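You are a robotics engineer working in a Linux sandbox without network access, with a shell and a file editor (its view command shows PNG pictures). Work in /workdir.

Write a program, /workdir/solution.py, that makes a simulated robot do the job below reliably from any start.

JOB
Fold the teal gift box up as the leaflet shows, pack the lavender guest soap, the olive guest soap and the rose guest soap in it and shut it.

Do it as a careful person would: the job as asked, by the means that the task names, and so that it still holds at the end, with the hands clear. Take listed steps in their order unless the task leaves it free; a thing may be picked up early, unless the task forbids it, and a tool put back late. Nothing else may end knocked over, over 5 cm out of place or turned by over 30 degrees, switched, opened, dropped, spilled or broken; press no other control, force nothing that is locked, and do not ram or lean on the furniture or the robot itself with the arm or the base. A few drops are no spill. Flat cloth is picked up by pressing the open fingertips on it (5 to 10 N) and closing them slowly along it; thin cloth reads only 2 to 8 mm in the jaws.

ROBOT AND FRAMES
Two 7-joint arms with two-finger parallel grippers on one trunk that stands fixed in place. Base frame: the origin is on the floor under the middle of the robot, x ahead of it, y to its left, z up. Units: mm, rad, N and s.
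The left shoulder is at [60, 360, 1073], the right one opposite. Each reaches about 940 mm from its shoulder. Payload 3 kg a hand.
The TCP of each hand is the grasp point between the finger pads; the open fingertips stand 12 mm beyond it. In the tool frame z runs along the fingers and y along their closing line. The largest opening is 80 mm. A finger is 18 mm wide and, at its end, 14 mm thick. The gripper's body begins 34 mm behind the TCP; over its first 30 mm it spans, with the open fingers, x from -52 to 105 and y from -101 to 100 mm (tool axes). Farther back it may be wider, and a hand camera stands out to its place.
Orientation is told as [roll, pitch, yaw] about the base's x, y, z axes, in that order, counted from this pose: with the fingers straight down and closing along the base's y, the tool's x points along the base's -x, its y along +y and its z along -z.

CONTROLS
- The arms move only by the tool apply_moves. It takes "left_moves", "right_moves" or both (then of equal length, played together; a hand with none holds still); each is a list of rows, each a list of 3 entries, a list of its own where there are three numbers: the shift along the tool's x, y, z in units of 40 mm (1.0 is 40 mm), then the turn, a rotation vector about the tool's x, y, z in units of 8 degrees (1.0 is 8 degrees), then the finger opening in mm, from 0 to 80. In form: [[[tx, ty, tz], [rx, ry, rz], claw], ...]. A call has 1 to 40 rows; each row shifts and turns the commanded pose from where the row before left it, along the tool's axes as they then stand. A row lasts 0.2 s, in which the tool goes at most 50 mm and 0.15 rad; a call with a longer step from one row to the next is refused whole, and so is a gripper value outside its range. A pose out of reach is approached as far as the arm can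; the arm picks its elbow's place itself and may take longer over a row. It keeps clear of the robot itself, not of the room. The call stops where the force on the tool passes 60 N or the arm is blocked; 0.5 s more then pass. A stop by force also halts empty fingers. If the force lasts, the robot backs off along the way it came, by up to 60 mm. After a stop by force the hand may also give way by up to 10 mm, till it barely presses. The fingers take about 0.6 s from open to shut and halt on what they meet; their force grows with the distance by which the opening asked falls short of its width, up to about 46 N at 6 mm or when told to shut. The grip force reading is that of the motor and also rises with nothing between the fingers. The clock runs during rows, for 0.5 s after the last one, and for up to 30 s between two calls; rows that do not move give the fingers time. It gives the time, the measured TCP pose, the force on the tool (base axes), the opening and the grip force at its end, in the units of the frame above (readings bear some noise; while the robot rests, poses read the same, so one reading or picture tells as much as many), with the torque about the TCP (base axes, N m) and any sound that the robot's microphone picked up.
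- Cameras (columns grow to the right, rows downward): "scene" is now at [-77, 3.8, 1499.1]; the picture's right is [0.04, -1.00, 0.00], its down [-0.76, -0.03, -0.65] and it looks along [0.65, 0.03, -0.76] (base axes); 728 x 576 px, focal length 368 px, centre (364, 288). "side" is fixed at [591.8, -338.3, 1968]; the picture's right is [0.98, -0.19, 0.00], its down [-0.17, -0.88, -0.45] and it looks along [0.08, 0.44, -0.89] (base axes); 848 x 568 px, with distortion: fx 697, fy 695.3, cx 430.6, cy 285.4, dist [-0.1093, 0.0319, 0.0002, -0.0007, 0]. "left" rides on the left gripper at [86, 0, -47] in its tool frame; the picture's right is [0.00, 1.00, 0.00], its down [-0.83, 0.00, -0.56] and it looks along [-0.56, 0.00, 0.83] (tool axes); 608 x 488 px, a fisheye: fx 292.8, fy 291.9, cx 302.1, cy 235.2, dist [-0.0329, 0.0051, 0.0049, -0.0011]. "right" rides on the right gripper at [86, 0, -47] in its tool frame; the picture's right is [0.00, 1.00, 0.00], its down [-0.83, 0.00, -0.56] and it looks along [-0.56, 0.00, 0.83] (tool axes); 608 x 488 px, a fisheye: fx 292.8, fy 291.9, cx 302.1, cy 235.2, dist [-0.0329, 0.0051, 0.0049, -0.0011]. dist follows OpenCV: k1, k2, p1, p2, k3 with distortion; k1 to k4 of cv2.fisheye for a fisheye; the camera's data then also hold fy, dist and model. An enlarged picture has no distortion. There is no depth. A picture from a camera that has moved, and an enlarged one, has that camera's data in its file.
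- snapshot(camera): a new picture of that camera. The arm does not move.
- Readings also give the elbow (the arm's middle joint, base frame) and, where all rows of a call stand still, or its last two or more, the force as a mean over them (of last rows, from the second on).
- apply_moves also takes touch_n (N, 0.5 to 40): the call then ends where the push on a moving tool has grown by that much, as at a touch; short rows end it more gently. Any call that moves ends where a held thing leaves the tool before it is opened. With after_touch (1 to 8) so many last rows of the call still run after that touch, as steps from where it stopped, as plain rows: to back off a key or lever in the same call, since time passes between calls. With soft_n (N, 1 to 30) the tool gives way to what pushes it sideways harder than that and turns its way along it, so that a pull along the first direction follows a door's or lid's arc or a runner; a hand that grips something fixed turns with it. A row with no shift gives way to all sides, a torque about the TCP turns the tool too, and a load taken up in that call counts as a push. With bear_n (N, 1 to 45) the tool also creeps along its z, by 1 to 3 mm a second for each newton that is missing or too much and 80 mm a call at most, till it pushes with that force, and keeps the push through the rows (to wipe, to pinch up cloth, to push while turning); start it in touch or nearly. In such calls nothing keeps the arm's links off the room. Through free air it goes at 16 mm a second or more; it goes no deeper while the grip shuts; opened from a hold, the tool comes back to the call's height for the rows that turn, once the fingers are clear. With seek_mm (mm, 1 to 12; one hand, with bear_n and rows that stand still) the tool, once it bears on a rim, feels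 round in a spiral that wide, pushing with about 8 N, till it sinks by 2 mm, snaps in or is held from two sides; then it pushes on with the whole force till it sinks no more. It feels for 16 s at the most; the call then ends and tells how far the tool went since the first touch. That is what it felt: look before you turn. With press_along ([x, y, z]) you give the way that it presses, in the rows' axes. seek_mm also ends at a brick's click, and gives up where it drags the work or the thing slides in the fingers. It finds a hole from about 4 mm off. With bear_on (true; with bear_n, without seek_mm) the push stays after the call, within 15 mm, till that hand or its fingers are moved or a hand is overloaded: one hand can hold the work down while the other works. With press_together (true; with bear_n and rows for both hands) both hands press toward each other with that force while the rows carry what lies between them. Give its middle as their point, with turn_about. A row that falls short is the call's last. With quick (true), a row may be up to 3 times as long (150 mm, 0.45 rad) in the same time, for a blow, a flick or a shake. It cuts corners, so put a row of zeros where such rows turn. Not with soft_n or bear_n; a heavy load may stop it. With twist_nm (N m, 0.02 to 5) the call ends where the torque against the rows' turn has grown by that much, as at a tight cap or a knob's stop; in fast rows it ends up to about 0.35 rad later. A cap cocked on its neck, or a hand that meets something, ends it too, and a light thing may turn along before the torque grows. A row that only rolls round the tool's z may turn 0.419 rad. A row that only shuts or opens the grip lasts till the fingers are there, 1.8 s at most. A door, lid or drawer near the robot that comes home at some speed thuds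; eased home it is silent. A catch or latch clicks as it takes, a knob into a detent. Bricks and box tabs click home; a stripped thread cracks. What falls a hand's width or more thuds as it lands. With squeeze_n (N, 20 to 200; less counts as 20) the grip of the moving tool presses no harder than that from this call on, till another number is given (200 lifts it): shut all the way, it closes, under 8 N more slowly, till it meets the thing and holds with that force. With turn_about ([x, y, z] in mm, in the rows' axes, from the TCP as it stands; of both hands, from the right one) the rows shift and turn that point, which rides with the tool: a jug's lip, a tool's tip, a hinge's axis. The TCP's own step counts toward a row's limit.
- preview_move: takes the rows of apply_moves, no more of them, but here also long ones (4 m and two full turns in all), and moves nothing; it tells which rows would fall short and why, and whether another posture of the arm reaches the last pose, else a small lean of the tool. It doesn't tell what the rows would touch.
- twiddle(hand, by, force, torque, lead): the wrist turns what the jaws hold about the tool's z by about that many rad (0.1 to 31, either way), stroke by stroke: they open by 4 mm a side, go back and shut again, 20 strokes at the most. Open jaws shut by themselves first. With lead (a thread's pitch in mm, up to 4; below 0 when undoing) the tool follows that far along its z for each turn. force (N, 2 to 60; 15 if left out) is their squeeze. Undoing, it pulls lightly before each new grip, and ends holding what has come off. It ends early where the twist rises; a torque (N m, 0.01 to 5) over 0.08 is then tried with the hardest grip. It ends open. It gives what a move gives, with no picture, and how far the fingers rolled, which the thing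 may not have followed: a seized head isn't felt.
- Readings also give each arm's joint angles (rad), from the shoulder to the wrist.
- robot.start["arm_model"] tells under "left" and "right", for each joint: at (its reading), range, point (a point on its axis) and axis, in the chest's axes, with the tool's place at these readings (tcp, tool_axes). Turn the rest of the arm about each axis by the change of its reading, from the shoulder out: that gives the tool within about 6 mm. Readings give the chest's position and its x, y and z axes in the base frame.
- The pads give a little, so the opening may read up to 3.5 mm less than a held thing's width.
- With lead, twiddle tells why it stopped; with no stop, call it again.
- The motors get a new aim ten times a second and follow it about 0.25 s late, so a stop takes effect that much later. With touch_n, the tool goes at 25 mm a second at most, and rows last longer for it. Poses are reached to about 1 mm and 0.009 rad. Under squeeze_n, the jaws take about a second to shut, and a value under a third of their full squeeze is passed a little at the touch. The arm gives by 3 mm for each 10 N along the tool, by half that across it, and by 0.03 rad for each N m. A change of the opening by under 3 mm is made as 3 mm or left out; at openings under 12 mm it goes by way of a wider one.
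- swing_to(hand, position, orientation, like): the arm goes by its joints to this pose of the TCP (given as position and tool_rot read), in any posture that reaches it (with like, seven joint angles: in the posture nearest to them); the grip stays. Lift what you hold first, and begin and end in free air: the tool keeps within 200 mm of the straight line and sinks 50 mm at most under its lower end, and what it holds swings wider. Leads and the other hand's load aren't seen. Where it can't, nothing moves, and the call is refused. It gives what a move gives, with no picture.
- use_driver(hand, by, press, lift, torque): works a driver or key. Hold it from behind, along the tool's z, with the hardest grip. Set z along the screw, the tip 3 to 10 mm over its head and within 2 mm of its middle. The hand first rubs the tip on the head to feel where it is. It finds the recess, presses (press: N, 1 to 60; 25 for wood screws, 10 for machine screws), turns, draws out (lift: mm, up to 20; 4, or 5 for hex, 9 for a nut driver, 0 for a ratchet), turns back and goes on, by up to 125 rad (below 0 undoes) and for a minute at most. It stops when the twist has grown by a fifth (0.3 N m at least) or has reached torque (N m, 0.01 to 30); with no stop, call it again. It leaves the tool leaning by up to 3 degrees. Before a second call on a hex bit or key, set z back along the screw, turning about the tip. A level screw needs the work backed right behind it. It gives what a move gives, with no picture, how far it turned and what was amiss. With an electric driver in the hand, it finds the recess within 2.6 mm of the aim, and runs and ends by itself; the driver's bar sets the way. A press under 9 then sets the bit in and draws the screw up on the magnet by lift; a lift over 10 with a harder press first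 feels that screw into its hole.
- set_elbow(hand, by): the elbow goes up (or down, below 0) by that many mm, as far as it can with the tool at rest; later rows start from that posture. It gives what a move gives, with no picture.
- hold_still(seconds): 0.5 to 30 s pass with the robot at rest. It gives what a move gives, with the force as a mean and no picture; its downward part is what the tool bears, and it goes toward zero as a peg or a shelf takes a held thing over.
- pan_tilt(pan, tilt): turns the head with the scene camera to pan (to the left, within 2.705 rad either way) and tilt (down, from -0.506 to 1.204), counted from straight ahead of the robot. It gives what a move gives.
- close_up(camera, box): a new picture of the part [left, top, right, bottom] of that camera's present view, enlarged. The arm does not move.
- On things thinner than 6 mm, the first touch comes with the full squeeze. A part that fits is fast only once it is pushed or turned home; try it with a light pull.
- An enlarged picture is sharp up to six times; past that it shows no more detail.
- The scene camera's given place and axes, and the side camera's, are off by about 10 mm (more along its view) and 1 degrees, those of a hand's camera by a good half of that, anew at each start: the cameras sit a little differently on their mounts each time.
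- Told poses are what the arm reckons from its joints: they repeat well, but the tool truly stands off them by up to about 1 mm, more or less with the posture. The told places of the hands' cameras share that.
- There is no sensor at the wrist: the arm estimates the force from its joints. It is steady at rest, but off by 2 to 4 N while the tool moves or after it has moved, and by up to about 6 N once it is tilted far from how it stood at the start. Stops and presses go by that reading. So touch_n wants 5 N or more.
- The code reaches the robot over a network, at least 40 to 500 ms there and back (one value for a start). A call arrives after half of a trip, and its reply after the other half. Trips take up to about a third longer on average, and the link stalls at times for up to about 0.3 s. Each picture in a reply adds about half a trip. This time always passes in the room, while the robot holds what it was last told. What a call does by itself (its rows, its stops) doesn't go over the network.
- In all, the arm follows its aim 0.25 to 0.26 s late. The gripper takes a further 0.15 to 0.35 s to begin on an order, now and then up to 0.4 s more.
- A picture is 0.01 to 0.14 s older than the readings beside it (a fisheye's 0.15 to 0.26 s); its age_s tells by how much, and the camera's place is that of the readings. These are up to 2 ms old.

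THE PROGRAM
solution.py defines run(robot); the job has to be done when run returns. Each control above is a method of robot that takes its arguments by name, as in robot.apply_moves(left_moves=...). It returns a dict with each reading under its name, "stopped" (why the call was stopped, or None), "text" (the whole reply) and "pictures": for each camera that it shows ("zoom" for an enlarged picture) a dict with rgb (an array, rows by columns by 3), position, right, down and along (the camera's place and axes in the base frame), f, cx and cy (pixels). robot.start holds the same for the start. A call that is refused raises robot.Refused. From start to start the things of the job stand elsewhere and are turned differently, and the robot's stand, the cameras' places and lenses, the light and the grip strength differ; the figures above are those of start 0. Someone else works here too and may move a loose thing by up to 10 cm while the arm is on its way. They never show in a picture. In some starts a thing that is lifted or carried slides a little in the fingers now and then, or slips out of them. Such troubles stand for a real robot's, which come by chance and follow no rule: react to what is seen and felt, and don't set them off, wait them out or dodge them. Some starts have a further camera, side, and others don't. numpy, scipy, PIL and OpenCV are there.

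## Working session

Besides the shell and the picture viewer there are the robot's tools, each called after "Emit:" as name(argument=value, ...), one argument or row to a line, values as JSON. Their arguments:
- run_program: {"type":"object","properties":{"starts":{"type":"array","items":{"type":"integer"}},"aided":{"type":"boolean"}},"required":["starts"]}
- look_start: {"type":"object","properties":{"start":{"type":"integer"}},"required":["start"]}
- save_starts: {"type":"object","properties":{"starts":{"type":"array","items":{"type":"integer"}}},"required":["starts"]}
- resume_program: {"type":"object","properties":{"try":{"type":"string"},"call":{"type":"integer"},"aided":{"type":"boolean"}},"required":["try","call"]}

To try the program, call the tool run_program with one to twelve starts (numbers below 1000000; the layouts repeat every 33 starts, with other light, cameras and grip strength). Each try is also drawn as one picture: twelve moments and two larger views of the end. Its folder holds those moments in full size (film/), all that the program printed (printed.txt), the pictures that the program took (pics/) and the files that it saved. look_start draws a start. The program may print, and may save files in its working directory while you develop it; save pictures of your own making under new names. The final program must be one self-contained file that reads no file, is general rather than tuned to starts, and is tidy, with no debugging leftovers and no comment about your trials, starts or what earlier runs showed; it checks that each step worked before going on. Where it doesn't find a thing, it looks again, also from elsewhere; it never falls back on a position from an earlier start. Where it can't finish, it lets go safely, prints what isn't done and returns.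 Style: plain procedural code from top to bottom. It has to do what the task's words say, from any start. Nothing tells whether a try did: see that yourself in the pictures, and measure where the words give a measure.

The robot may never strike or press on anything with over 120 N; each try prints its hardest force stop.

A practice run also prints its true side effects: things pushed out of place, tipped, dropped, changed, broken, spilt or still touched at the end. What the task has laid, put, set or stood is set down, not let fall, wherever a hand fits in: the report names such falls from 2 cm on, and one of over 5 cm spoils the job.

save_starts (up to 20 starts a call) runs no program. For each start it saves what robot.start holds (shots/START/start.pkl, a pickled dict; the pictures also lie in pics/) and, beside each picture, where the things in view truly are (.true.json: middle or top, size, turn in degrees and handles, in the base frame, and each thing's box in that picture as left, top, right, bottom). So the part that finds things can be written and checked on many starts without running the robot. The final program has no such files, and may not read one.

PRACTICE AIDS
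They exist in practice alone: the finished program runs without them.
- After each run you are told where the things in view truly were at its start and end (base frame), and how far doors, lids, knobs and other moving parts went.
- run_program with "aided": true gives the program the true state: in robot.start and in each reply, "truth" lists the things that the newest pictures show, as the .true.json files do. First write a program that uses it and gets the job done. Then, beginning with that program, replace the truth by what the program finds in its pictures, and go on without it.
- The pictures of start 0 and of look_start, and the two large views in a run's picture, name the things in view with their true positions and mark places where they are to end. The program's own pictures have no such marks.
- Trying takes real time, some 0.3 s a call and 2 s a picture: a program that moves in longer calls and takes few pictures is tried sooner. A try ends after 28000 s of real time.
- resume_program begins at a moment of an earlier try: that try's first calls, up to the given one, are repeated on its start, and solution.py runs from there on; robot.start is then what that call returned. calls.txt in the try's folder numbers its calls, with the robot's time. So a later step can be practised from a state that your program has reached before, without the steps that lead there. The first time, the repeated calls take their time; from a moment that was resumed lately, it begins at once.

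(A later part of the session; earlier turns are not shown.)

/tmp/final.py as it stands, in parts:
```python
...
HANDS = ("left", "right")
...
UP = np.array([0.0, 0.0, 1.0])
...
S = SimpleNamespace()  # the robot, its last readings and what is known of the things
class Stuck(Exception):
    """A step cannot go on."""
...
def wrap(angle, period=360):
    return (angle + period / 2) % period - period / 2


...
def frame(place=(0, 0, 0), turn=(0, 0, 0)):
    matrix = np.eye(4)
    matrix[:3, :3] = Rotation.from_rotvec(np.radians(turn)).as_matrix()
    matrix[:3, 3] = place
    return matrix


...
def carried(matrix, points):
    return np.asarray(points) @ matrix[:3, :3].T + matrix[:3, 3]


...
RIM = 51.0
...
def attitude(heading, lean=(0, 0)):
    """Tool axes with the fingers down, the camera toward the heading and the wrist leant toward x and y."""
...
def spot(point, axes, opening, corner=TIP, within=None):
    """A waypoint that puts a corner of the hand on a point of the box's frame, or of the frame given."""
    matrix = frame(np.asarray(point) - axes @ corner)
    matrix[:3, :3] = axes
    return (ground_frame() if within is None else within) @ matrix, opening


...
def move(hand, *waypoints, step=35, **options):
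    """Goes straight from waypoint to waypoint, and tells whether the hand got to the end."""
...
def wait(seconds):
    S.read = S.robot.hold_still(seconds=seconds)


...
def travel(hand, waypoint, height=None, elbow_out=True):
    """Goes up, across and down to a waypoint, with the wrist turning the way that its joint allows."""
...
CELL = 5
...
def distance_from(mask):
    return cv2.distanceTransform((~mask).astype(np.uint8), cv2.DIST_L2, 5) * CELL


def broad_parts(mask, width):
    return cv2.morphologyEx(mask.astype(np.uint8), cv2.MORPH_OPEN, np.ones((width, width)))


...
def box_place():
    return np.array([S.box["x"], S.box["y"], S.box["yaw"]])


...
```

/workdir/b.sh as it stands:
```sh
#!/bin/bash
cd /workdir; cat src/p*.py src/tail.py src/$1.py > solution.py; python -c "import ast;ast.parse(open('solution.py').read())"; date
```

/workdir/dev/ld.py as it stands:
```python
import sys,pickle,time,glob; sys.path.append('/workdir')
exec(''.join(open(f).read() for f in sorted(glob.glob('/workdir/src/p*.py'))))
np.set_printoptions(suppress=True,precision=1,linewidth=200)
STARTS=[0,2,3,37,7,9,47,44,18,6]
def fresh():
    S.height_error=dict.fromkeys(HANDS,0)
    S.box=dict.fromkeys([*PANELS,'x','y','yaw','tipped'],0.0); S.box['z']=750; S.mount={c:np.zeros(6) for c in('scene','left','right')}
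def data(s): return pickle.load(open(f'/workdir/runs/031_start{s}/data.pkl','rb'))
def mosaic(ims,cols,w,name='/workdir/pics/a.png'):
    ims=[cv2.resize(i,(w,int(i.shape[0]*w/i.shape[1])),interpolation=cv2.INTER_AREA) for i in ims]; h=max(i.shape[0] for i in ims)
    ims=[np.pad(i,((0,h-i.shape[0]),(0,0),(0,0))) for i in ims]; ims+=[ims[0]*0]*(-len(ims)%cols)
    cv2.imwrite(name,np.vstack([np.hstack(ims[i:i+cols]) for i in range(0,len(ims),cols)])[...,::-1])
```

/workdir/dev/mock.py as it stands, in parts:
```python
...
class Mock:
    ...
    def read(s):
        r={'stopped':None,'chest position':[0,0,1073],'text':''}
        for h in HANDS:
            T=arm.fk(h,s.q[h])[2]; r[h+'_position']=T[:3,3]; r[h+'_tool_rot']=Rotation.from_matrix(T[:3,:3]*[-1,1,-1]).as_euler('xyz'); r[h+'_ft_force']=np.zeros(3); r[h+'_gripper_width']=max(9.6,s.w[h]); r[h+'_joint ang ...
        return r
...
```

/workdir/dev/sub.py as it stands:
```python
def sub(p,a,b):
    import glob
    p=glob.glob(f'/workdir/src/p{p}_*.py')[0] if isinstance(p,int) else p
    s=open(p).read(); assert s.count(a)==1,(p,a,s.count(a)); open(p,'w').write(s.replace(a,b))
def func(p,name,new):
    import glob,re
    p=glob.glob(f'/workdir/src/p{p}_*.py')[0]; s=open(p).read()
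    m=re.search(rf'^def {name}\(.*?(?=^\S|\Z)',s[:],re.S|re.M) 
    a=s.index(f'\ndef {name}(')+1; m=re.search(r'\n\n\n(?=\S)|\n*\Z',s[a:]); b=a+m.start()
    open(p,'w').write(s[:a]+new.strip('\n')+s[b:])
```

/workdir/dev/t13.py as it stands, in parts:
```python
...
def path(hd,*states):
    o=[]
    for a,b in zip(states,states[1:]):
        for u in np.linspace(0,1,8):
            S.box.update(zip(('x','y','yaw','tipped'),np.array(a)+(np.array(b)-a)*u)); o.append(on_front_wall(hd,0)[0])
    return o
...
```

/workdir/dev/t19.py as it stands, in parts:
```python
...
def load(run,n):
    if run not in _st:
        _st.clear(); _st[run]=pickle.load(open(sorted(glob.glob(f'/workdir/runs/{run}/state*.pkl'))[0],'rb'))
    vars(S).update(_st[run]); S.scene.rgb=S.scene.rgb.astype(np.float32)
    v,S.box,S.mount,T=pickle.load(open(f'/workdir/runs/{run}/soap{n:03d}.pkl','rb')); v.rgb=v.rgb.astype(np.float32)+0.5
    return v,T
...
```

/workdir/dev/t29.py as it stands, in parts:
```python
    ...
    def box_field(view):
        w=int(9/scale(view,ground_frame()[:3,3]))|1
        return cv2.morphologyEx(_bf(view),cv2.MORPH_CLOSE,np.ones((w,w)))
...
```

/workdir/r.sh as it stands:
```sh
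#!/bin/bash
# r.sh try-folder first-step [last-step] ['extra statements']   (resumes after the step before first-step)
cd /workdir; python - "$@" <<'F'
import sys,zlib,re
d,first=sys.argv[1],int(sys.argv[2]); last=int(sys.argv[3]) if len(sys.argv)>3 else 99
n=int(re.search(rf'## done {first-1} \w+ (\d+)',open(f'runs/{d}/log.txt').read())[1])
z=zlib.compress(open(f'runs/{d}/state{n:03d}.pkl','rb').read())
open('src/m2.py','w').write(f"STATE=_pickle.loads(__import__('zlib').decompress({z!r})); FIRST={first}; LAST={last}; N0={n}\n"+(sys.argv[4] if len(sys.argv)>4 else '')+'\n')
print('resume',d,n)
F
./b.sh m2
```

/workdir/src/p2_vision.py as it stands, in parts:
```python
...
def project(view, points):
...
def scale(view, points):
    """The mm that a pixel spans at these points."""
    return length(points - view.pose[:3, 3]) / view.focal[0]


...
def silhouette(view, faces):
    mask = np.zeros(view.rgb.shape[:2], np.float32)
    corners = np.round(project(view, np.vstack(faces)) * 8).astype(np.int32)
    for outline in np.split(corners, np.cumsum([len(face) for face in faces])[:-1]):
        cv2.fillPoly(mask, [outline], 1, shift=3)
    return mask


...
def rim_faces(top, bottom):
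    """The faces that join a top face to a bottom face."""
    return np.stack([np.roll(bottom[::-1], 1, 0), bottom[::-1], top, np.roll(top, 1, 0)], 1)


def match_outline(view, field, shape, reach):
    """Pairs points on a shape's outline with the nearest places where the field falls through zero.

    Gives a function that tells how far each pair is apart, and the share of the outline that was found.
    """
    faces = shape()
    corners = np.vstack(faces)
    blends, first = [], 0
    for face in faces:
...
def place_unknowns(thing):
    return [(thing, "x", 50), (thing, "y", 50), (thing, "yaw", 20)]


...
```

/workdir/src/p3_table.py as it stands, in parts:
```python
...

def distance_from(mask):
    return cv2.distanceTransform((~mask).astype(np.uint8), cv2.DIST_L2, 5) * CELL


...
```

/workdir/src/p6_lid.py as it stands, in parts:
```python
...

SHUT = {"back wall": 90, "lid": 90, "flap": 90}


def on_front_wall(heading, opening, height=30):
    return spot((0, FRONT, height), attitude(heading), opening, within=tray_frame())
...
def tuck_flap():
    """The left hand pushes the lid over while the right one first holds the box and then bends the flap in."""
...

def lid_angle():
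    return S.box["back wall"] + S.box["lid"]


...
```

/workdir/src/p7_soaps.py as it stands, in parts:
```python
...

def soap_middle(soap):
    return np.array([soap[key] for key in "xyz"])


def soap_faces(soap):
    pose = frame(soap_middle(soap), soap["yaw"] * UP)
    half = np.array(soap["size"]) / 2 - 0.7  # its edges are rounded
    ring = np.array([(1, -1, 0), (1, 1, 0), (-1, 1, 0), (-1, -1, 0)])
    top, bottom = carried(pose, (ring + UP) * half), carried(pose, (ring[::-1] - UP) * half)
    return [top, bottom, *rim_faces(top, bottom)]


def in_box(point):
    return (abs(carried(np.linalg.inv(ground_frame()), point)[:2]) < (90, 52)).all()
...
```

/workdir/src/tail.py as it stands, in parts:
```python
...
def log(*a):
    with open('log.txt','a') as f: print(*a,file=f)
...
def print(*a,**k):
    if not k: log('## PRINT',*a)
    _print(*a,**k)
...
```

```bash
cd /workdir && python - <<'E'
exec(open('dev/sub.py').read())
import glob,re
# block_faces shared by the soaps and the shut box
sub(7,'''def soap_middle(soap):
    return np.array([soap[key] for key in "xyz"])


def soap_faces(soap):
    pose = frame(soap_middle(soap), soap["yaw"] * UP)
    half = np.array(soap["size"]) / 2 - 0.7  # its edges are rounded
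    ring = np.array([(1, -1, 0), (1, 1, 0), (-1, 1, 0), (-1, -1, 0)])
    top, bottom = carried(pose, (ring + UP) * half), carried(pose, (ring[::-1] - UP) * half)
    return [top, bottom, *rim_faces(top, bottom)]


''','')
sub(2,'''def match_outline(view''','''def middle_of(block):
    return np.array([block[key] for key in "xyz"])


def block_faces(block):
    """The faces of a soap or of the shut box, the top one first."""
    pose = frame(middle_of(block), block["yaw"] * UP)
    half = np.array(block["size"]) / 2 - 0.7  # its edges are rounded
    ring = np.array([(1, -1, 0), (1, 1, 0), (-1, 1, 0), (-1, -1, 0)])
    top, bottom = carried(pose, (ring + UP) * half), carried(pose, (ring[::-1] - UP) * half)
    return [top, bottom, *rim_faces(top, bottom)]


def match_outline(view''')
for f in glob.glob('src/p*.py')+glob.glob('dev/t2*.py'):
    s=open(f).read(); open(f,'w').write(s.replace('soap_middle','middle_of').replace('soap_faces','block_faces'))
s=open('src/p6_lid.py').read()
s=s[:s.index('def lid_angle')]+'''def lid_excess():
    """Finds the box as if it were shut, and gives how far its card stands out of that outline."""
    rise("left", 200)
    wait(3)
    park(*HANDS)
    block = {**S.box, "z": S.box["z"] + RIM / 2, "size": SHUT_SIZE}
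    view = close_up(np.vstack(block_faces(block)), 60)
    size = scale(view, middle_of(block))
    slit = np.ones((2 * int(5 / size) + 1,) * 2)  # covers the lettering and the dark gap round the lid
    field = cv2.morphologyEx(box_field(view), cv2.MORPH_CLOSE, slit)
    if fit(view, field, partial(block_faces, block), place_unknowns(block), 30) < 0.5:
        return np.inf
    inside = silhouette(view, block_faces(block)) > 0
    parts = cv2.connectedComponents(broad_parts(field > 0, 5) | inside)[1]
    excess = distance_from(inside, size)[parts == parts[inside].max()].max()
    if excess < TUCKED_IN:
        S.box.update(SHUT, x=block["x"], y=block["y"], yaw=block["yaw"])
    return excess


def shut_lid():
    S.unchecked.update(SHUT)
    if S.box["back wall"] + S.box["lid"] < 160:
        tuck_flap()
    excess = lid_excess()
    for force in (15, 18, 21):
        if excess > TUCKED_IN:
            break
        travel("left", spot((0, -35, RIM + 45), attitude(90), 60))
        move("left", spot((0, -35, RIM + 1), attitude(90), 60), step=4, touch_n=force)
        wait(4)
        excess = lid_excess()
        if excess < 6:
            return
    raise Stuck("the lid did not stay shut")


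'''
s=s.replace('''SHUT = {"back wall": 90, "lid": 90, "flap": 90}
''','''SHUT = {"back wall": 90, "lid": 90, "flap": 90}
SHUT_SIZE = (197.4, 127.7, 52.4)
TUCKED_IN = 25  # with the flap behind the front wall, the lid stands out of the box's outline by less than this
''')
open('src/p6_lid.py','w').write(s)
sub(3,'''def distance_from(mask):
    return cv2.distanceTransform((~mask).astype(np.uint8), cv2.DIST_L2, 5) * CELL''','''def distance_from(mask, pitch=CELL):
    return cv2.distanceTransform((~mask).astype(np.uint8), cv2.DIST_L2, 5) * pitch''')
E
tail -c 200 src_bak_062/p6_lid.py | cat -A | tail -5
cat > dev/t30.py <<'E'
exec(open('/workdir/dev/ld.py').read())
import re,os
def park(*h): pass
rise=wait=park
def close_up(*a): return VIEW
_fit=fit; Q=[0]; IMS=[]
def fit(view,field,shape,*a):
    Q[0]=_fit(view,field,shape,*a); im=view.rgb.astype(np.uint8)
    cv2.drawContours(im,cv2.findContours((field>0).astype(np.uint8),cv2.RETR_LIST,cv2.CHAIN_APPROX_NONE)[0],-1,(255,0,0))
    for f in shape(): cv2.polylines(im,[np.round(project(view,f)).astype(np.int32)],True,(255,255,0))
    IMS.append(im); return Q[0]
EX=[]
for d in sorted(glob.glob('/workdir/runs/05[5-9]_*')+glob.glob('/workdir/runs/06[012]*')):
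    if not os.path.exists(d+'/log.txt'): continue
    m=re.search(r'## done \d+ check_soaps (\d+)',open(d+'/log.txt').read())
    if not m: continue
    n=int(m[1]); vars(S).update(pickle.load(open(f'{d}/state{n:03d}.pkl','rb')))
    o=[]; fs=sorted(glob.glob(d+'/look*.pkl'))
    for f in [f for f in fs if int(f[-7:-4])<=n][-1:]+[f for f in fs if int(f[-7:-4])>n][:2]:
        VIEW,b,_,TR=pickle.load(open(f,'rb')); VIEW.rgb=VIEW.rgb.astype(np.float32)
        e=lid_excess(); EX.append(e)
        o.append(f"{Q[0]:.2f} {e:.1f}")
        if TR: o[-1]+=f" e{np.array([*(box_place()[:2]-TR['box']['centre'][:2]),wrap(S.box['yaw']-TR['box']['yaw'])])}"
    print(d[14:],*o,box_place(),sep=' | ',flush=True)
EX=np.array(EX); EX[EX>25]=0
mosaic([IMS[k] for k in np.argsort(-EX)[:6]],3,560)
E
python dev/t30.py
```

```text
    move("left", spot((0, -35, RIM + 1), attitude(90), 60), step=4, touch_n=15)$
    wait(4)$
    check_lid(174)$
$
$
055_start11 | 0.53 149.2 e[ 0.   1.8 -0.2] | 0.78 0.5 e[ 1.5  2.3 -0.2] | 0.77 0.5 e[ 1.4  2.4 -0.2] | [540.4 156.4   4.8]
055_start5 | 0.52 162.1 e[ 0.2 -0.4 -0.4] | 0.52 109.5 e[-0.8 -0.4 -0.4] | 0.53 106.4 e[-1.8 -1.4 -0.4] | [617.2   2.6  -5.4]
055_start8 | 0.45 inf e[ 0.9 -0.4 -0.3] | 0.76 1.2 e[ 1.7  1.5 -0.7] | 0.76 1.1 e[ 1.7  1.5 -0.7] | [616.7  97.5   4.3]
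055_start9 | 0.49 inf e[ 1.3 -0.1  0.1] | 0.74 0.5 e[ 1.8  1.1 -0.3] | 0.74 0.0 e[ 1.8  1.  -0.3] | [492.8 185.    4.7]
058_start14 | 0.44 inf e[-1.8  1.2  0.3] | 0.75 1.1 e[-0.1  1.6 -0.1] | 0.75 1.1 e[-0.   1.6 -0.1] | [608.  -33.4  -5.1]
058_start5 | 0.42 inf e[-0.2 -0.8  0.4] | 0.74 1.0 e[ 1.3 -0.6  0.1] | 0.74 0.5 e[ 1.3 -0.6  0.1] | [630.3 -14.6  -4.9]
058_start6 | 0.47 inf e[-0.4 -0.8 -0.2] | 0.69 0.0 e[ 1.1  1.5 -0.4] | 0.68 0.0 e[ 1.1  1.5 -0.4] | [588.1 135.5  10.6]
059_start13 | 0.43 inf e[-0.2 -0.6 -0.5] | 0.76 1.1 e[ 1.2  1.3 -0.4] | 0.75 1.1 e[ 1.2  1.4 -0.3] | [593.2  95.4   3.7]
059_start15 | 0.47 inf e[-1.7 -0.4 -0.7] | 0.73 0.5 e[ 0.1 -0.6 -0.3] | 0.73 0.5 e[ 0.1 -0.7 -0.4] | [620.1  46.3  -6.4]
059_start16 | 0.46 inf e[ 0.8  1.2 -0.3] | 0.75 1.5 e[ 2.4  1.5 -0.6] | 0.75 1.6 e[ 2.3  1.6 -0.6] | [643.3  -3.4  -0.6]
059_start18 | 0.43 inf e[-0.9  1.  -0.7] | 0.74 1.1 e[ 1.9  1.8 -0. ] | 0.74 1.1 e[ 1.9  1.8 -0. ] | [475.9 205.8  14. ]
059_start19 | 0.44 inf e[-1.4 -0.6 -1.2] | 0.75 1.0 e[1.4 1.4 0.1] | 0.76 1.1 e[1.5 1.3 0.1] | [561.5 145.3   8.1]
059_start43 | 0.46 inf e[-0.2  0.8 -0.5] | 0.68 0.0 e[ 2.   0.5 -0.2] | 0.68 0.0 e[ 2.   0.5 -0.2] | [521.  138.5   9.8]
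059_start45 | 0.49 inf e[ 1.9  0.7 -0.4] | 0.73 0.5 e[2.6 0.8 0.2] | 0.73 0.0 e[2.6 0.8 0.2] | [615.6  54.8  -5.8]
059_start47 | 0.53 157.7 e[ 1.   0.3 -0.7] | 0.76 0.5 e[2.8 1.2 0. ] | 0.76 0.5 e[2.7 1.1 0.1] | [610.7 -22.9  -5.9]
060_start66 | 0.43 inf | 0.74 0.5 | 0.74 0.5 | [585.9 149.2   9.1]
060_start67 | 0.52 158.7 | 0.54 148.7 | 0.74 0.5 | [471.7 200.4   9.7]
060_start68 | 0.43 inf | 0.75 0.6 | 0.74 0.6 | [514.6 175.2  13.6]
060_start69 | 0.48 inf | 0.71 0.0 | 0.72 0.0 | [569.2 -95.2 -19.3]
060_start70 | 0.43 inf | 0.75 1.0 | 0.75 0.5 | [612.4  76.3   4. ]
060_start73 | 0.54 152.7 | 0.77 0.5 | 0.78 0.5 | [562.1 165.3   5.1]
060_start74 | 0.43 inf | 0.75 0.5 | 0.76 0.5 | [621.7 106.2   4. ]
060_start75 | 0.47 inf | 0.73 0.0 | 0.73 0.0 | [503.4 164.8   0.1]
061_start106 | 0.49 inf | 0.74 0.5 | 0.74 0.0 | [552.1 185.4   3.7]
061_start107 | 0.46 inf | 0.76 1.1 | 0.75 1.1 | [623.4  94.6   3.5]
061_start108 | 0.48 inf | 0.69 0.0 | 0.69 0.0 | [513.  173.5   1.7]
061_start71 | 0.48 inf | 0.74 0.5 | 0.73 0.5 | [620.8 -15.5 -11.2]
061_start76 | 0.44 inf | 0.75 0.5 | 0.75 1.1 | [510.6 137.4   9.3]
061_start77 | 0.54 145.3 | 0.72 0.0 | 0.72 0.0 | [562.5 138.4   4.5]
061_start78 | 0.43 inf | 0.77 1.1 | 0.77 1.1 | [611.   57.   -1.8]
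061_start83 | 0.44 inf | 0.75 1.1 | 0.75 1.1 | [514.1 133.3   8.6]
062_start109 | 0.46 inf | 0.68 0.0 | 0.68 0.0 | [512.3 139.1  10.2]
062_start72 | 0.51 154.7 | 0.73 0.0 | 0.72 0.0 | [579.7 165.7   4.6]
062_start79 | 0.45 inf | 0.70 0.0 | 0.68 0.0 | [604.1  97.9   5.3]
062_start80 | 0.48 inf | 0.73 0.0 | 0.73 0.0 | [571.  -74.4 -16.2]
062_start81 | 0.49 inf | 0.73 0.0 | 0.73 0.0 | [616.1  38.8  -9.5]
062_start82 | 0.43 inf | 0.75 1.0 | 0.75 1.1 | [631.6 -12.5  -0.4]
062_start84 | 0.49 inf | 0.74 0.5 | 0.74 0.5 | [484.5 206.2   9. ]
062_start85 | 0.43 inf | 0.75 0.5 | 0.75 0.5 | [543.2 176.7   9.5]
```

View /workdir/pics/a.png

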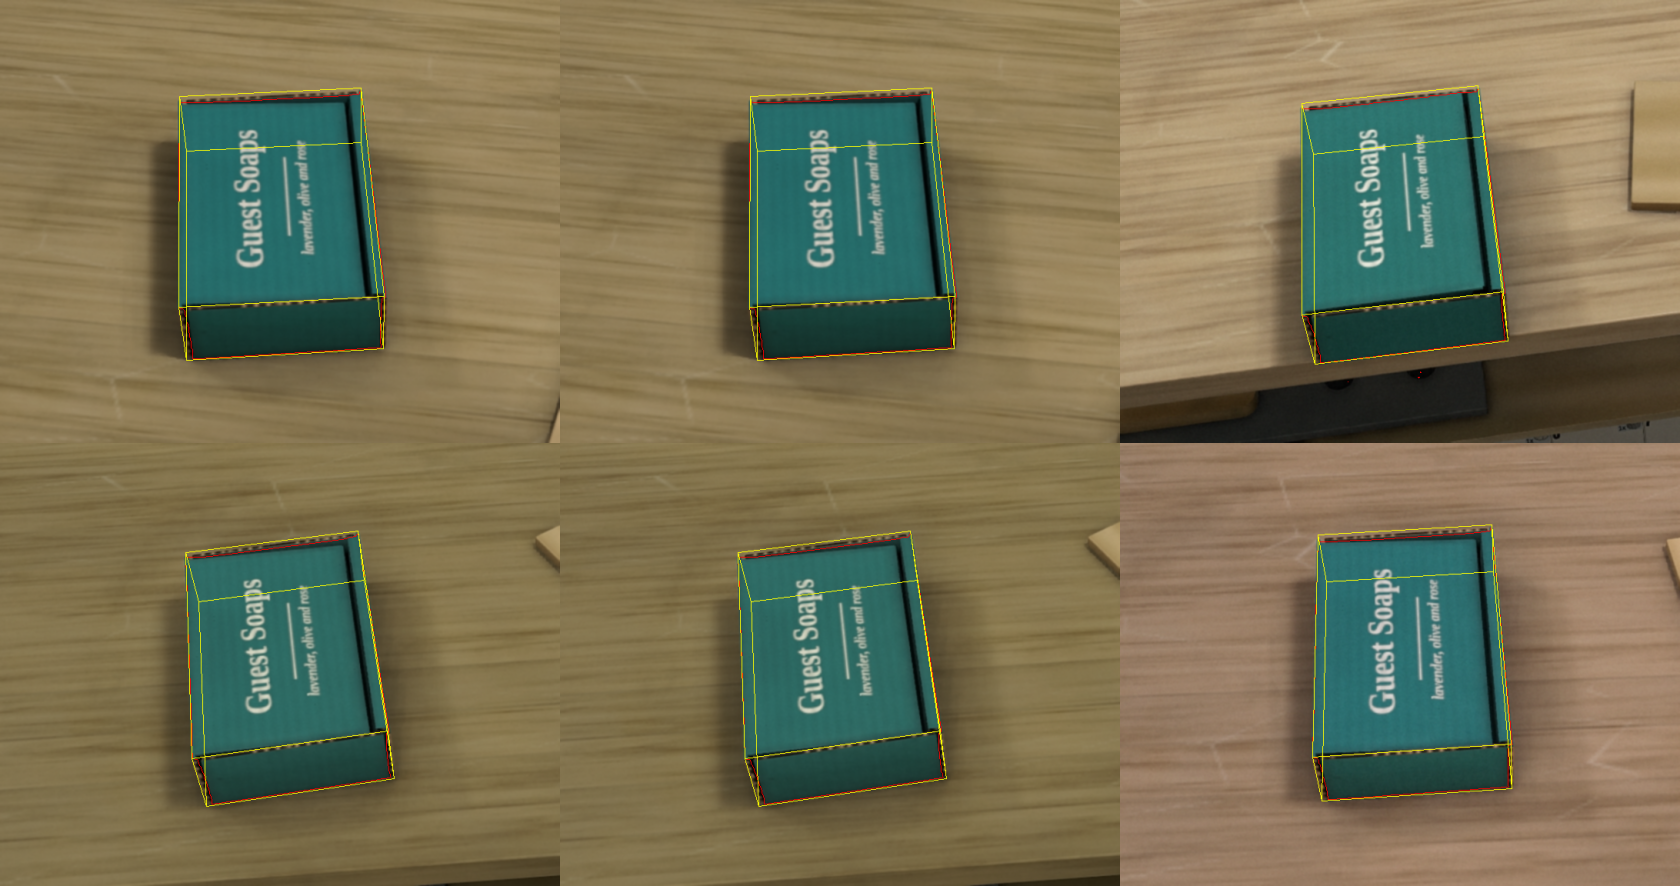

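```bash
cd /workdir && python - <<'E'
exec(open('dev/sub.py').read())
sub(6,'place_unknowns(block), 30) < 0.5','place_unknowns(block), 30) < 0.4')
sub(6,'if excess < 6:','if excess < 3:')
E
./r.sh 062_start85 21 21 '
_mv=move; _sl=shut_lid
def shut_lid():
    global move
    def move(hand,*w,**k):
        if len(w)==5 and k.get("touch_n")==15 and is_parked("right"): w=w[:1]
        return _mv(hand,*w,**k)
    S.unchecked.update(SHUT); tuck_flap(); move=_mv
    def rep():
        e=lid_excess(); snapshot("right"); snapshot("scene"); print("excess",round(e,1),box_place(),[round(TR["box "+k]["now"],1) for k in ("back wall","lid")])
    rep()
    for h in (19,15,12,9,6):
        travel("left", spot((0, -35, RIM + 45), attitude(90), 60))
        move("left", spot((0, -35, RIM + h), attitude(90), 60), step=4, touch_n=15); wait(2); rep()
    _sl(); rep()
'
```

```text
resume 062_start85 507
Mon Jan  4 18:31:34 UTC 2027
```

Emit:
resume_program(
  try="062_start85",
  call=507,
  aided=true,
)

```text
start 85: the program ran to its end; ended at 1293 s after 108 calls; force stops 0; side effects: none; picture: runs/063_start85/film.png
truly, at the start (base frame, mm): teal gift box middle [578.0, 254.0, 747.0], turned 20.0 degrees; lavender guest soap middle [659.0, -68.0, 766.0], turned -35.0 degrees; teal gift box inside top [578.0, 256.0, 748.0], turned 20.0 degrees; olive guest soap middle [703.0, -11.0, 766.0], turned -38.0 degrees; rose guest soap middle [747.0, 46.0, 766.0], turned -41.0 degrees; teal gift box lid middle [523.0, 411.0, 747.0], turned to -0.0 degrees (shut 90.0, open 0.0); teal gift box lid flap middle [497.0, 482.0, 747.0], turned to 0.0 degrees (shut 90.0, open 0.0); teal gift box right lid wing middle [625.0, 450.0, 747.0], turned to 0.0 degrees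 (shut 90.0, open 0.0); teal gift box back wall middle [550.0, 335.0, 747.0], turned to -0.0 degrees (shut 90.0, open 0.0); soap drying board middle [703.0, -11.0, 750.0], turned -38.0 degrees; hand towel middle [744.0, -344.0, 1178.0], its own corners [[627.0, -376.0, 1050.0], [861.0, -327.0, 1052.0], [854.0, -305.0, 1060.0], [628.0, -364.0, 1061.0]], 6% lying open; teal gift box right back ear middle [663.0, 375.0, 747.0], turned to 0.0 degrees (shut 90.0, open 0.0); teal gift box left lid wing middle [418.0, 377.0, 747.0], turned to 0.0 degrees (shut 90.0, open 0.0); teal gift box left back ear middle [436.0, 294.0, 747.0], turned to 0.0 degrees (shut 90.0, open 0.0); teal gift box right side middle [692.0, 295.0, 747.0], turned to 0.0 degrees (shut 90.0, open 0.0); teal gift box inner wall middle [625.0, 122.0, 747.0], turned to -0.0 degrees (shut 90.0, open 0.0)
truly, at the end (base frame, mm): teal gift box middle [540.0, 174.0, 747.0], turned 9.0 degrees; lavender guest soap middle [580.0, 188.0, 759.0], turned -82.0 degrees; teal gift box inside top [540.0, 176.0, 748.0], turned 9.0 degrees; olive guest soap middle [538.0, 182.0, 759.0], turned -81.0 degrees; rose guest soap middle [497.0, 175.0, 759.0], turned 99.0 degrees; teal gift box left back ear middle [462.0, 220.0, 771.0], turned to 89.4 degrees (shut 90.0, open 0.0); hand towel middle [744.0, -344.0, 1178.0], its own corners [[627.0, -376.0, 1050.0], [861.0, -327.0, 1052.0], [854.0, -305.0, 1060.0], [628.0, -364.0, 1061.0]], 6% lying open; teal gift box back wall middle [530.0, 236.0, 771.0], turned to 87.4 degrees (shut 90.0, open 0.0); teal gift box left lid wing middle [452.0, 164.0, 778.0], turned to 99.6 degrees (shut 90.0, open 0.0); teal gift box lid middle [539.0, 181.0, 795.0], turned to 92.3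 degrees (shut 90.0, open 0.0); teal gift box left side middle [445.0, 158.0, 771.0], turned to 89.2 degrees (shut 90.0, open 0.0); teal gift box right back ear middle [600.0, 243.0, 771.0], turned to 89.4 degrees (shut 90.0, open 0.0)
truly, parts that move: teal gift box lid turns from 90 (shut) to 0 (open) degrees: -0 at the start, -0.5 to 92.3 on the way, 92.3 at the end; teal gift box lid flap turns from 90 (shut) to 0 (open) degrees: 0 at the start, 0 to 115.4 on the way, 87.3 at the end; teal gift box right lid wing turns from 90 (shut) to 0 (open) degrees: 0 at the start, 0 to 167.1 on the way, 95.1 at the end; teal gift box back wall turns from 90 (shut) to 0 (open) degrees: -0 at the start, -0.5 to 90.5 on the way, 87.4 at the end; teal gift box right back ear turns from 90 (shut) to 0 (open) degrees: 0 at the start, -0.6 to 152.2 on the way, 89.4 at the end; teal gift box left lid wing turns from 90 (shut) to 0 (open) degrees: 0 at the start, 0 to 171.7 on the way, 99.6 at the end; teal gift box left back ear turns from 90 (shut) to 0 (open) degrees: 0 at the start, -2 to 149.2 on the way, 89.4 at the end; teal gift box right side turns from 90 (shut) to 0 (open) degrees: 0 at the start, 0 to 134.5 on the way, 89.2 at the end
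excess 7.8 [542.8 175.4   9.2] [86.5, 83.8]
excess 7.8 [542.7 175.3   9.1] [86.5, 83.8]
excess 5.7 [542.6 175.2   9.2] [86.7, 84.8]
excess 2.6 [542.8 175.2   9.3] [86.9, 86.9]
excess 1.0 [542.7 175.1   9.3] [87.0, 88.1]
excess 1.0 [542.5 175.2   9.1] [87.1, 89.5]
excess 1.0 [542.7 175.1   9.1] [87.4, 92.3]
The box is folded, packed and shut.
```

```bash
cd /workdir && for s in 72 79 84 109; do echo == $s; grep -B12 -A12 '## PRINT pack' runs/062_start$s/log.txt | grep -v close_up | cut -c1-150; done
```

```text
== 72
## soap rose scene [818. -51. 764.] 36
## soap olive scene [746. -54. 764.] 36
551 t1142 pack_soap/take_soap/travel R [-106.1 -352.7  288.7] F [-1  0  0] g80.1
552 t1144 pack_soap/take_soap/travel/swing swing right [ 0.4  0.6 -0.   1.5  0.   1.1  0.4]
553 t1147 pack_soap/take_soap/travel R [ 148.  -237.9  107.8] F [-1  0  1] g80.1
554 t1147 pack_soap/take_soap/snapshot
## soap olive right [746. -55. 763.] 36
555 t1148 pack_soap/take_soap/travel R [ 146.9 -238.9   86.2] F [-2 -1  2] g80.1
556 t1149 pack_soap/take_soap R [ 146.4 -238.8   61.9] F [-1  0  0] g80.1
557 t1152 pack_soap/take_soap R [ 147.7 -239.8   15.8] F [ 0 -1  2] g80.1
558 t1154 pack_soap/take_soap/grip R [ 147.6 -239.9   15.8] F [ 0 -1  2] g0.0
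## PRINT pack_soap: the fingers did not get the olive soap
559 t1155 let_go R [ 147.6 -239.8   60.3] F [ 0  0 -1] g0.0
560 t1157 let_go/grip R [ 147.6 -239.7   60.6] F [ 0  0 -1] g79.8
561 t1158 let_go/rise R [ 147.3 -239.9  119.3] F [ 0  0 -1] g79.8
562 t1160 look/look/match_box/park/rise R [ 147.7 -239.6  211.2] F [ 0 -1  0] g79.8
563 t1162 look/look/match_box/park/swing swing right [ 0.4 -0.2 -0.   2.3  0.   1.   0.4]
564 t1164 look/look/match_box/park/travel R [-272.1 -427.8  353.5] F [1 0 1] g79.8
## look 1.00/1.00 565 [578.2 170.1   4.9] LS=90 RS=90 LFE=90 RFE=90 LBE=90 RBE=90 FW=90 WT=90 IW=90 BW=39 LID=0 LW=99 RW=99 FL=70
## soap rose scene [818. -51. 764.] 36
## soap olive scene [692. -52. 764.] 36
== 79
## soap rose scene [805.  -8. 762.] 36
## soap olive scene [778. -75. 762.] 36
484 t987 pack_soap/take_soap/travel R [-106.4 -290.4  290.2] F [-1 -1  0] g80.0
485 t990 pack_soap/take_soap/travel/swing swing right [ 0.4  0.7 -0.   1.3  0.   1.1 -0.8]
486 t992 pack_soap/take_soap/travel R [ 162.4 -191.1  108.7] F [ 1 -1 -1] g80.0
487 t992 pack_soap/take_soap/snapshot
## soap olive right [777. -76. 759.] 36
488 t994 pack_soap/take_soap/travel R [ 160.1 -190.8   85.8] F [0 0 0] g80.0
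489 t994 pack_soap/take_soap R [ 161.1 -190.9   60.6] F [ 0 -1 -2] g80.0
490 t997 pack_soap/take_soap R [ 162.6 -189.7   31.5] F [-1 -1 -1] g80.0 touch
491 t998 pack_soap/take_soap R [ 161.2 -190.7   32.5] F [-1  0 -2] g80.0
## PRINT pack_soap: the fingers did not get down beside the olive soap
492 t999 let_go R [ 161.3 -191.    78.5] F [-1 -1  0] g80.0
493 t1000 let_go/grip R [ 161.4 -190.8   78.3] F [-1 -1  0] g80.0
494 t1001 let_go/rise R [ 161.3 -190.8  119.6] F [-2 -2 -2] g80.0
495 t1002 look/look/match_box/park/rise R [ 161.  -190.6  211.4] F [ 0  0 -2] g80.0
496 t1006 look/look/match_box/park/swing swing right [ 0.4 -0.2 -0.   2.3 -0.   1.   0.3]
497 t1008 look/look/match_box/park/travel R [-286.8 -359.   357.3] F [-1  0 -2] g80.0
## look 0.96/0.95 498 [600.8 100.8   4.6] LS=90 RS=90 LFE=90 RFE=90 LBE=90 RBE=90 FW=90 WT=90 IW=90 BW=39 LID=0 LW=99 RW=99 FL=70
## soap rose scene [805.  -8. 762.] 36
## soap olive scene [777. -44. 762.] 36
== 84
## done 18 pack_soap 458 t969
## soap rose scene [614. -30. 769.] 36
460 t973 pack_soap/take_soap/travel R [ -86.5 -383.3  287. ] F [ 0 -1  0] g79.5
461 t976 pack_soap/take_soap/travel/swing swing right [ 0.5  0.3 -0.   1.9  0.   0.9  0.5]
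462 t977 pack_soap/take_soap/travel R [ 103.7 -262.1  108.2] F [ 0 -1  1] g79.5
463 t977 pack_soap/take_soap/snapshot
## soap rose right [614. -32. 767.] 36
464 t979 pack_soap/take_soap/travel R [ 101.6 -264.8   86.8] F [ 1 -1  0] g79.5
465 t980 pack_soap/take_soap R [ 103.3 -263.9   62.3] F [ 1 -1  0] g79.5
466 t983 pack_soap/take_soap R [ 101.6 -264.4   15.4] F [ 1 -1  1] g79.5
467 t985 pack_soap/take_soap/grip R [ 101.5 -264.5   15. ] F [ 1 -1  0] g0.0
## PRINT pack_soap: the fingers did not get the rose soap
468 t986 let_go R [ 101.6 -264.6   60.1] F [ 1 -1  0] g0.0
469 t988 let_go/grip R [ 101.5 -264.6   60. ] F [ 1 -1  0] g79.8
470 t989 let_go/rise R [ 101.  -264.7  120.4] F [ 1  0 -3] g79.8
471 t991 look/look/match_box/park/rise R [ 100.9 -264.8  212.2] F [ 1 -1  1] g79.8
472 t993 look/look/match_box/park/swing swing right [ 0.4 -0.3  0.   2.5  0.   1.   0.4]
473 t995 look/look/match_box/park/travel R [-212.6 -464.5  349.7] F [0 0 1] g79.8
## look 1.00/0.99 474 [479.8 212.4   9.3] LS=90 RS=90 LFE=90 RFE=90 LBE=90 RBE=90 FW=90 WT=90 IW=90 BW=39 LID=0 LW=99 RW=99 FL=70
## soap rose scene [553. -16. 769.] 36
476 t999 pack_soap/take_soap/travel R [-109.8 -374.8  286.3] F [-2 -2  1] g79.8
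477 t1001 pack_soap/take_soap/travel/swing swing right [ 0.6  0.2  0.   2.1 -0.   0.9  0.6]
== 109
## soap rose scene [ 494. -228.  761.] 36
## soap olive scene [ 541. -173.  761.] 36
428 t880 pack_soap/take_soap/travel R [-146.2 -359.5  290.4] F [ 0  1 -1] g80.1
429 t883 pack_soap/take_soap/travel/swing swing right [ 0.4  0.  -0.   2.4  0.   0.8 -0.5]
430 t884 pack_soap/take_soap/travel R [ -19.3 -315.2  108.2] F [0 0 0] g80.1
431 t884 pack_soap/take_soap/snapshot
## soap olive right [ 541. -172.  761.] 36
432 t886 pack_soap/take_soap/travel R [ -19.9 -315.4   87.2] F [0 1 0] g80.1
433 t887 pack_soap/take_soap R [ -19.5 -314.3   63.7] F [0 0 0] g80.1
434 t889 pack_soap/take_soap R [ -20.  -314.7   17.6] F [-1  0  0] g80.1
435 t891 pack_soap/take_soap/grip R [ -20.3 -314.7   17.7] F [0 1 0] g0.0
## PRINT pack_soap: the fingers did not get the olive soap
436 t893 let_go R [ -20.7 -314.7   61.8] F [ 1  1 -2] g0.0
437 t894 let_go/grip R [ -20.7 -314.6   62.2] F [ 0  0 -2] g80.1
438 t895 let_go/rise R [ -20.6 -315.3  120.6] F [ 1  0 -1] g80.1
439 t897 look/look/match_box/park/rise R [ -21.  -315.4  210.6] F [ 0  0 -1] g80.1
440 t899 look/look/match_box/park/swing swing right [ 0.3 -0.5  0.   2.6  0.   1.   0.3]
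441 t901 look/look/match_box/park/travel R [-230.4 -389.9  357.2] F [ 0  0 -1] g80.1
## look 0.95/0.96 442 [509.4 141.    9.5] LS=90 RS=90 LFE=90 RFE=90 LBE=90 RBE=90 FW=90 WT=90 IW=90 BW=39 LID=0 LW=99 RW=99 FL=70
## soap rose scene [ 494. -228.  761.] 36
## soap olive scene [ 573. -142.  761.] 36
```

```bash
cd /workdir && cp -r src src_bak_064 && cat src/p*.py > solution.py && python - <<'E'
import re,ast
s=open('solution.py').read().rstrip('\n')+'\n'; open('solution.py','w').write(s)
print(len(s.split('\n')),[ (i+1,len(l)) for i,l in enumerate(s.split('\n')) if len(l)>120])
t=ast.parse(s)
names=[n.name for n in t.body if isinstance(n,(ast.FunctionDef,ast.ClassDef))]+[x.id for n in t.body if isinstance(n,ast.Assign) for x in n.targets if isinstance(x,ast.Name)]
print('unused',[n for n in names if len(re.findall(r'\b'+n+r'\b',s))<2])
import builtins,symtable
g=set(symtable.symtable(s,'s','exec').get_identifiers())
def walk(tb):
    for y in tb.get_symbols():
        if y.is_global() and y.get_name() not in g and not hasattr(builtins,y.get_name()): print('undefined',y.get_name(),tb.get_name())
    for c in tb.get_children(): walk(c)
walk(symtable.symtable(s,'s','exec'))
print(re.findall(r'open\(|pickle|truth|imwrite',s))
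E
sed -n '/^def lid_excess/,/^# ---/p' solution.py
```

```text
1568 []
unused ['run']
[]
def lid_excess():
    """Finds the box as if it were shut, and gives how far its card stands out of that outline."""
    rise("left", 200)
    wait(3)
    park(*HANDS)
    block = {**S.box, "z": S.box["z"] + RIM / 2, "size": SHUT_SIZE}
    view = close_up(np.vstack(block_faces(block)), 60)
    size = scale(view, middle_of(block))
    slit = np.ones((2 * int(5 / size) + 1,) * 2)  # covers the lettering and the dark gap round the lid
    field = cv2.morphologyEx(box_field(view), cv2.MORPH_CLOSE, slit)
    if fit(view, field, partial(block_faces, block), place_unknowns(block), 30) < 0.4:
        return np.inf
    inside = silhouette(view, block_faces(block)) > 0
    parts = cv2.connectedComponents(broad_parts(field > 0, 5) | inside)[1]
    excess = distance_from(inside, size)[parts == parts[inside].max()].max()
    if excess < TUCKED_IN:
        S.box.update(SHUT, x=block["x"], y=block["y"], yaw=block["yaw"])
    return excess


def shut_lid():
    S.unchecked.update(SHUT)
    if S.box["back wall"] + S.box["lid"] < 160:
        tuck_flap()
    excess = lid_excess()
    for force in (15, 18, 21):
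        if excess > TUCKED_IN:
            break
        travel("left", spot((0, -35, RIM + 45), attitude(90), 60))
        move("left", spot((0, -35, RIM + 1), attitude(90), 60), step=4, touch_n=force)
        wait(4)
        excess = lid_excess()
        if excess < 3:
            return
    raise Stuck("the lid did not stay shut")


# ---------------------------------------------------------------- the soaps
```

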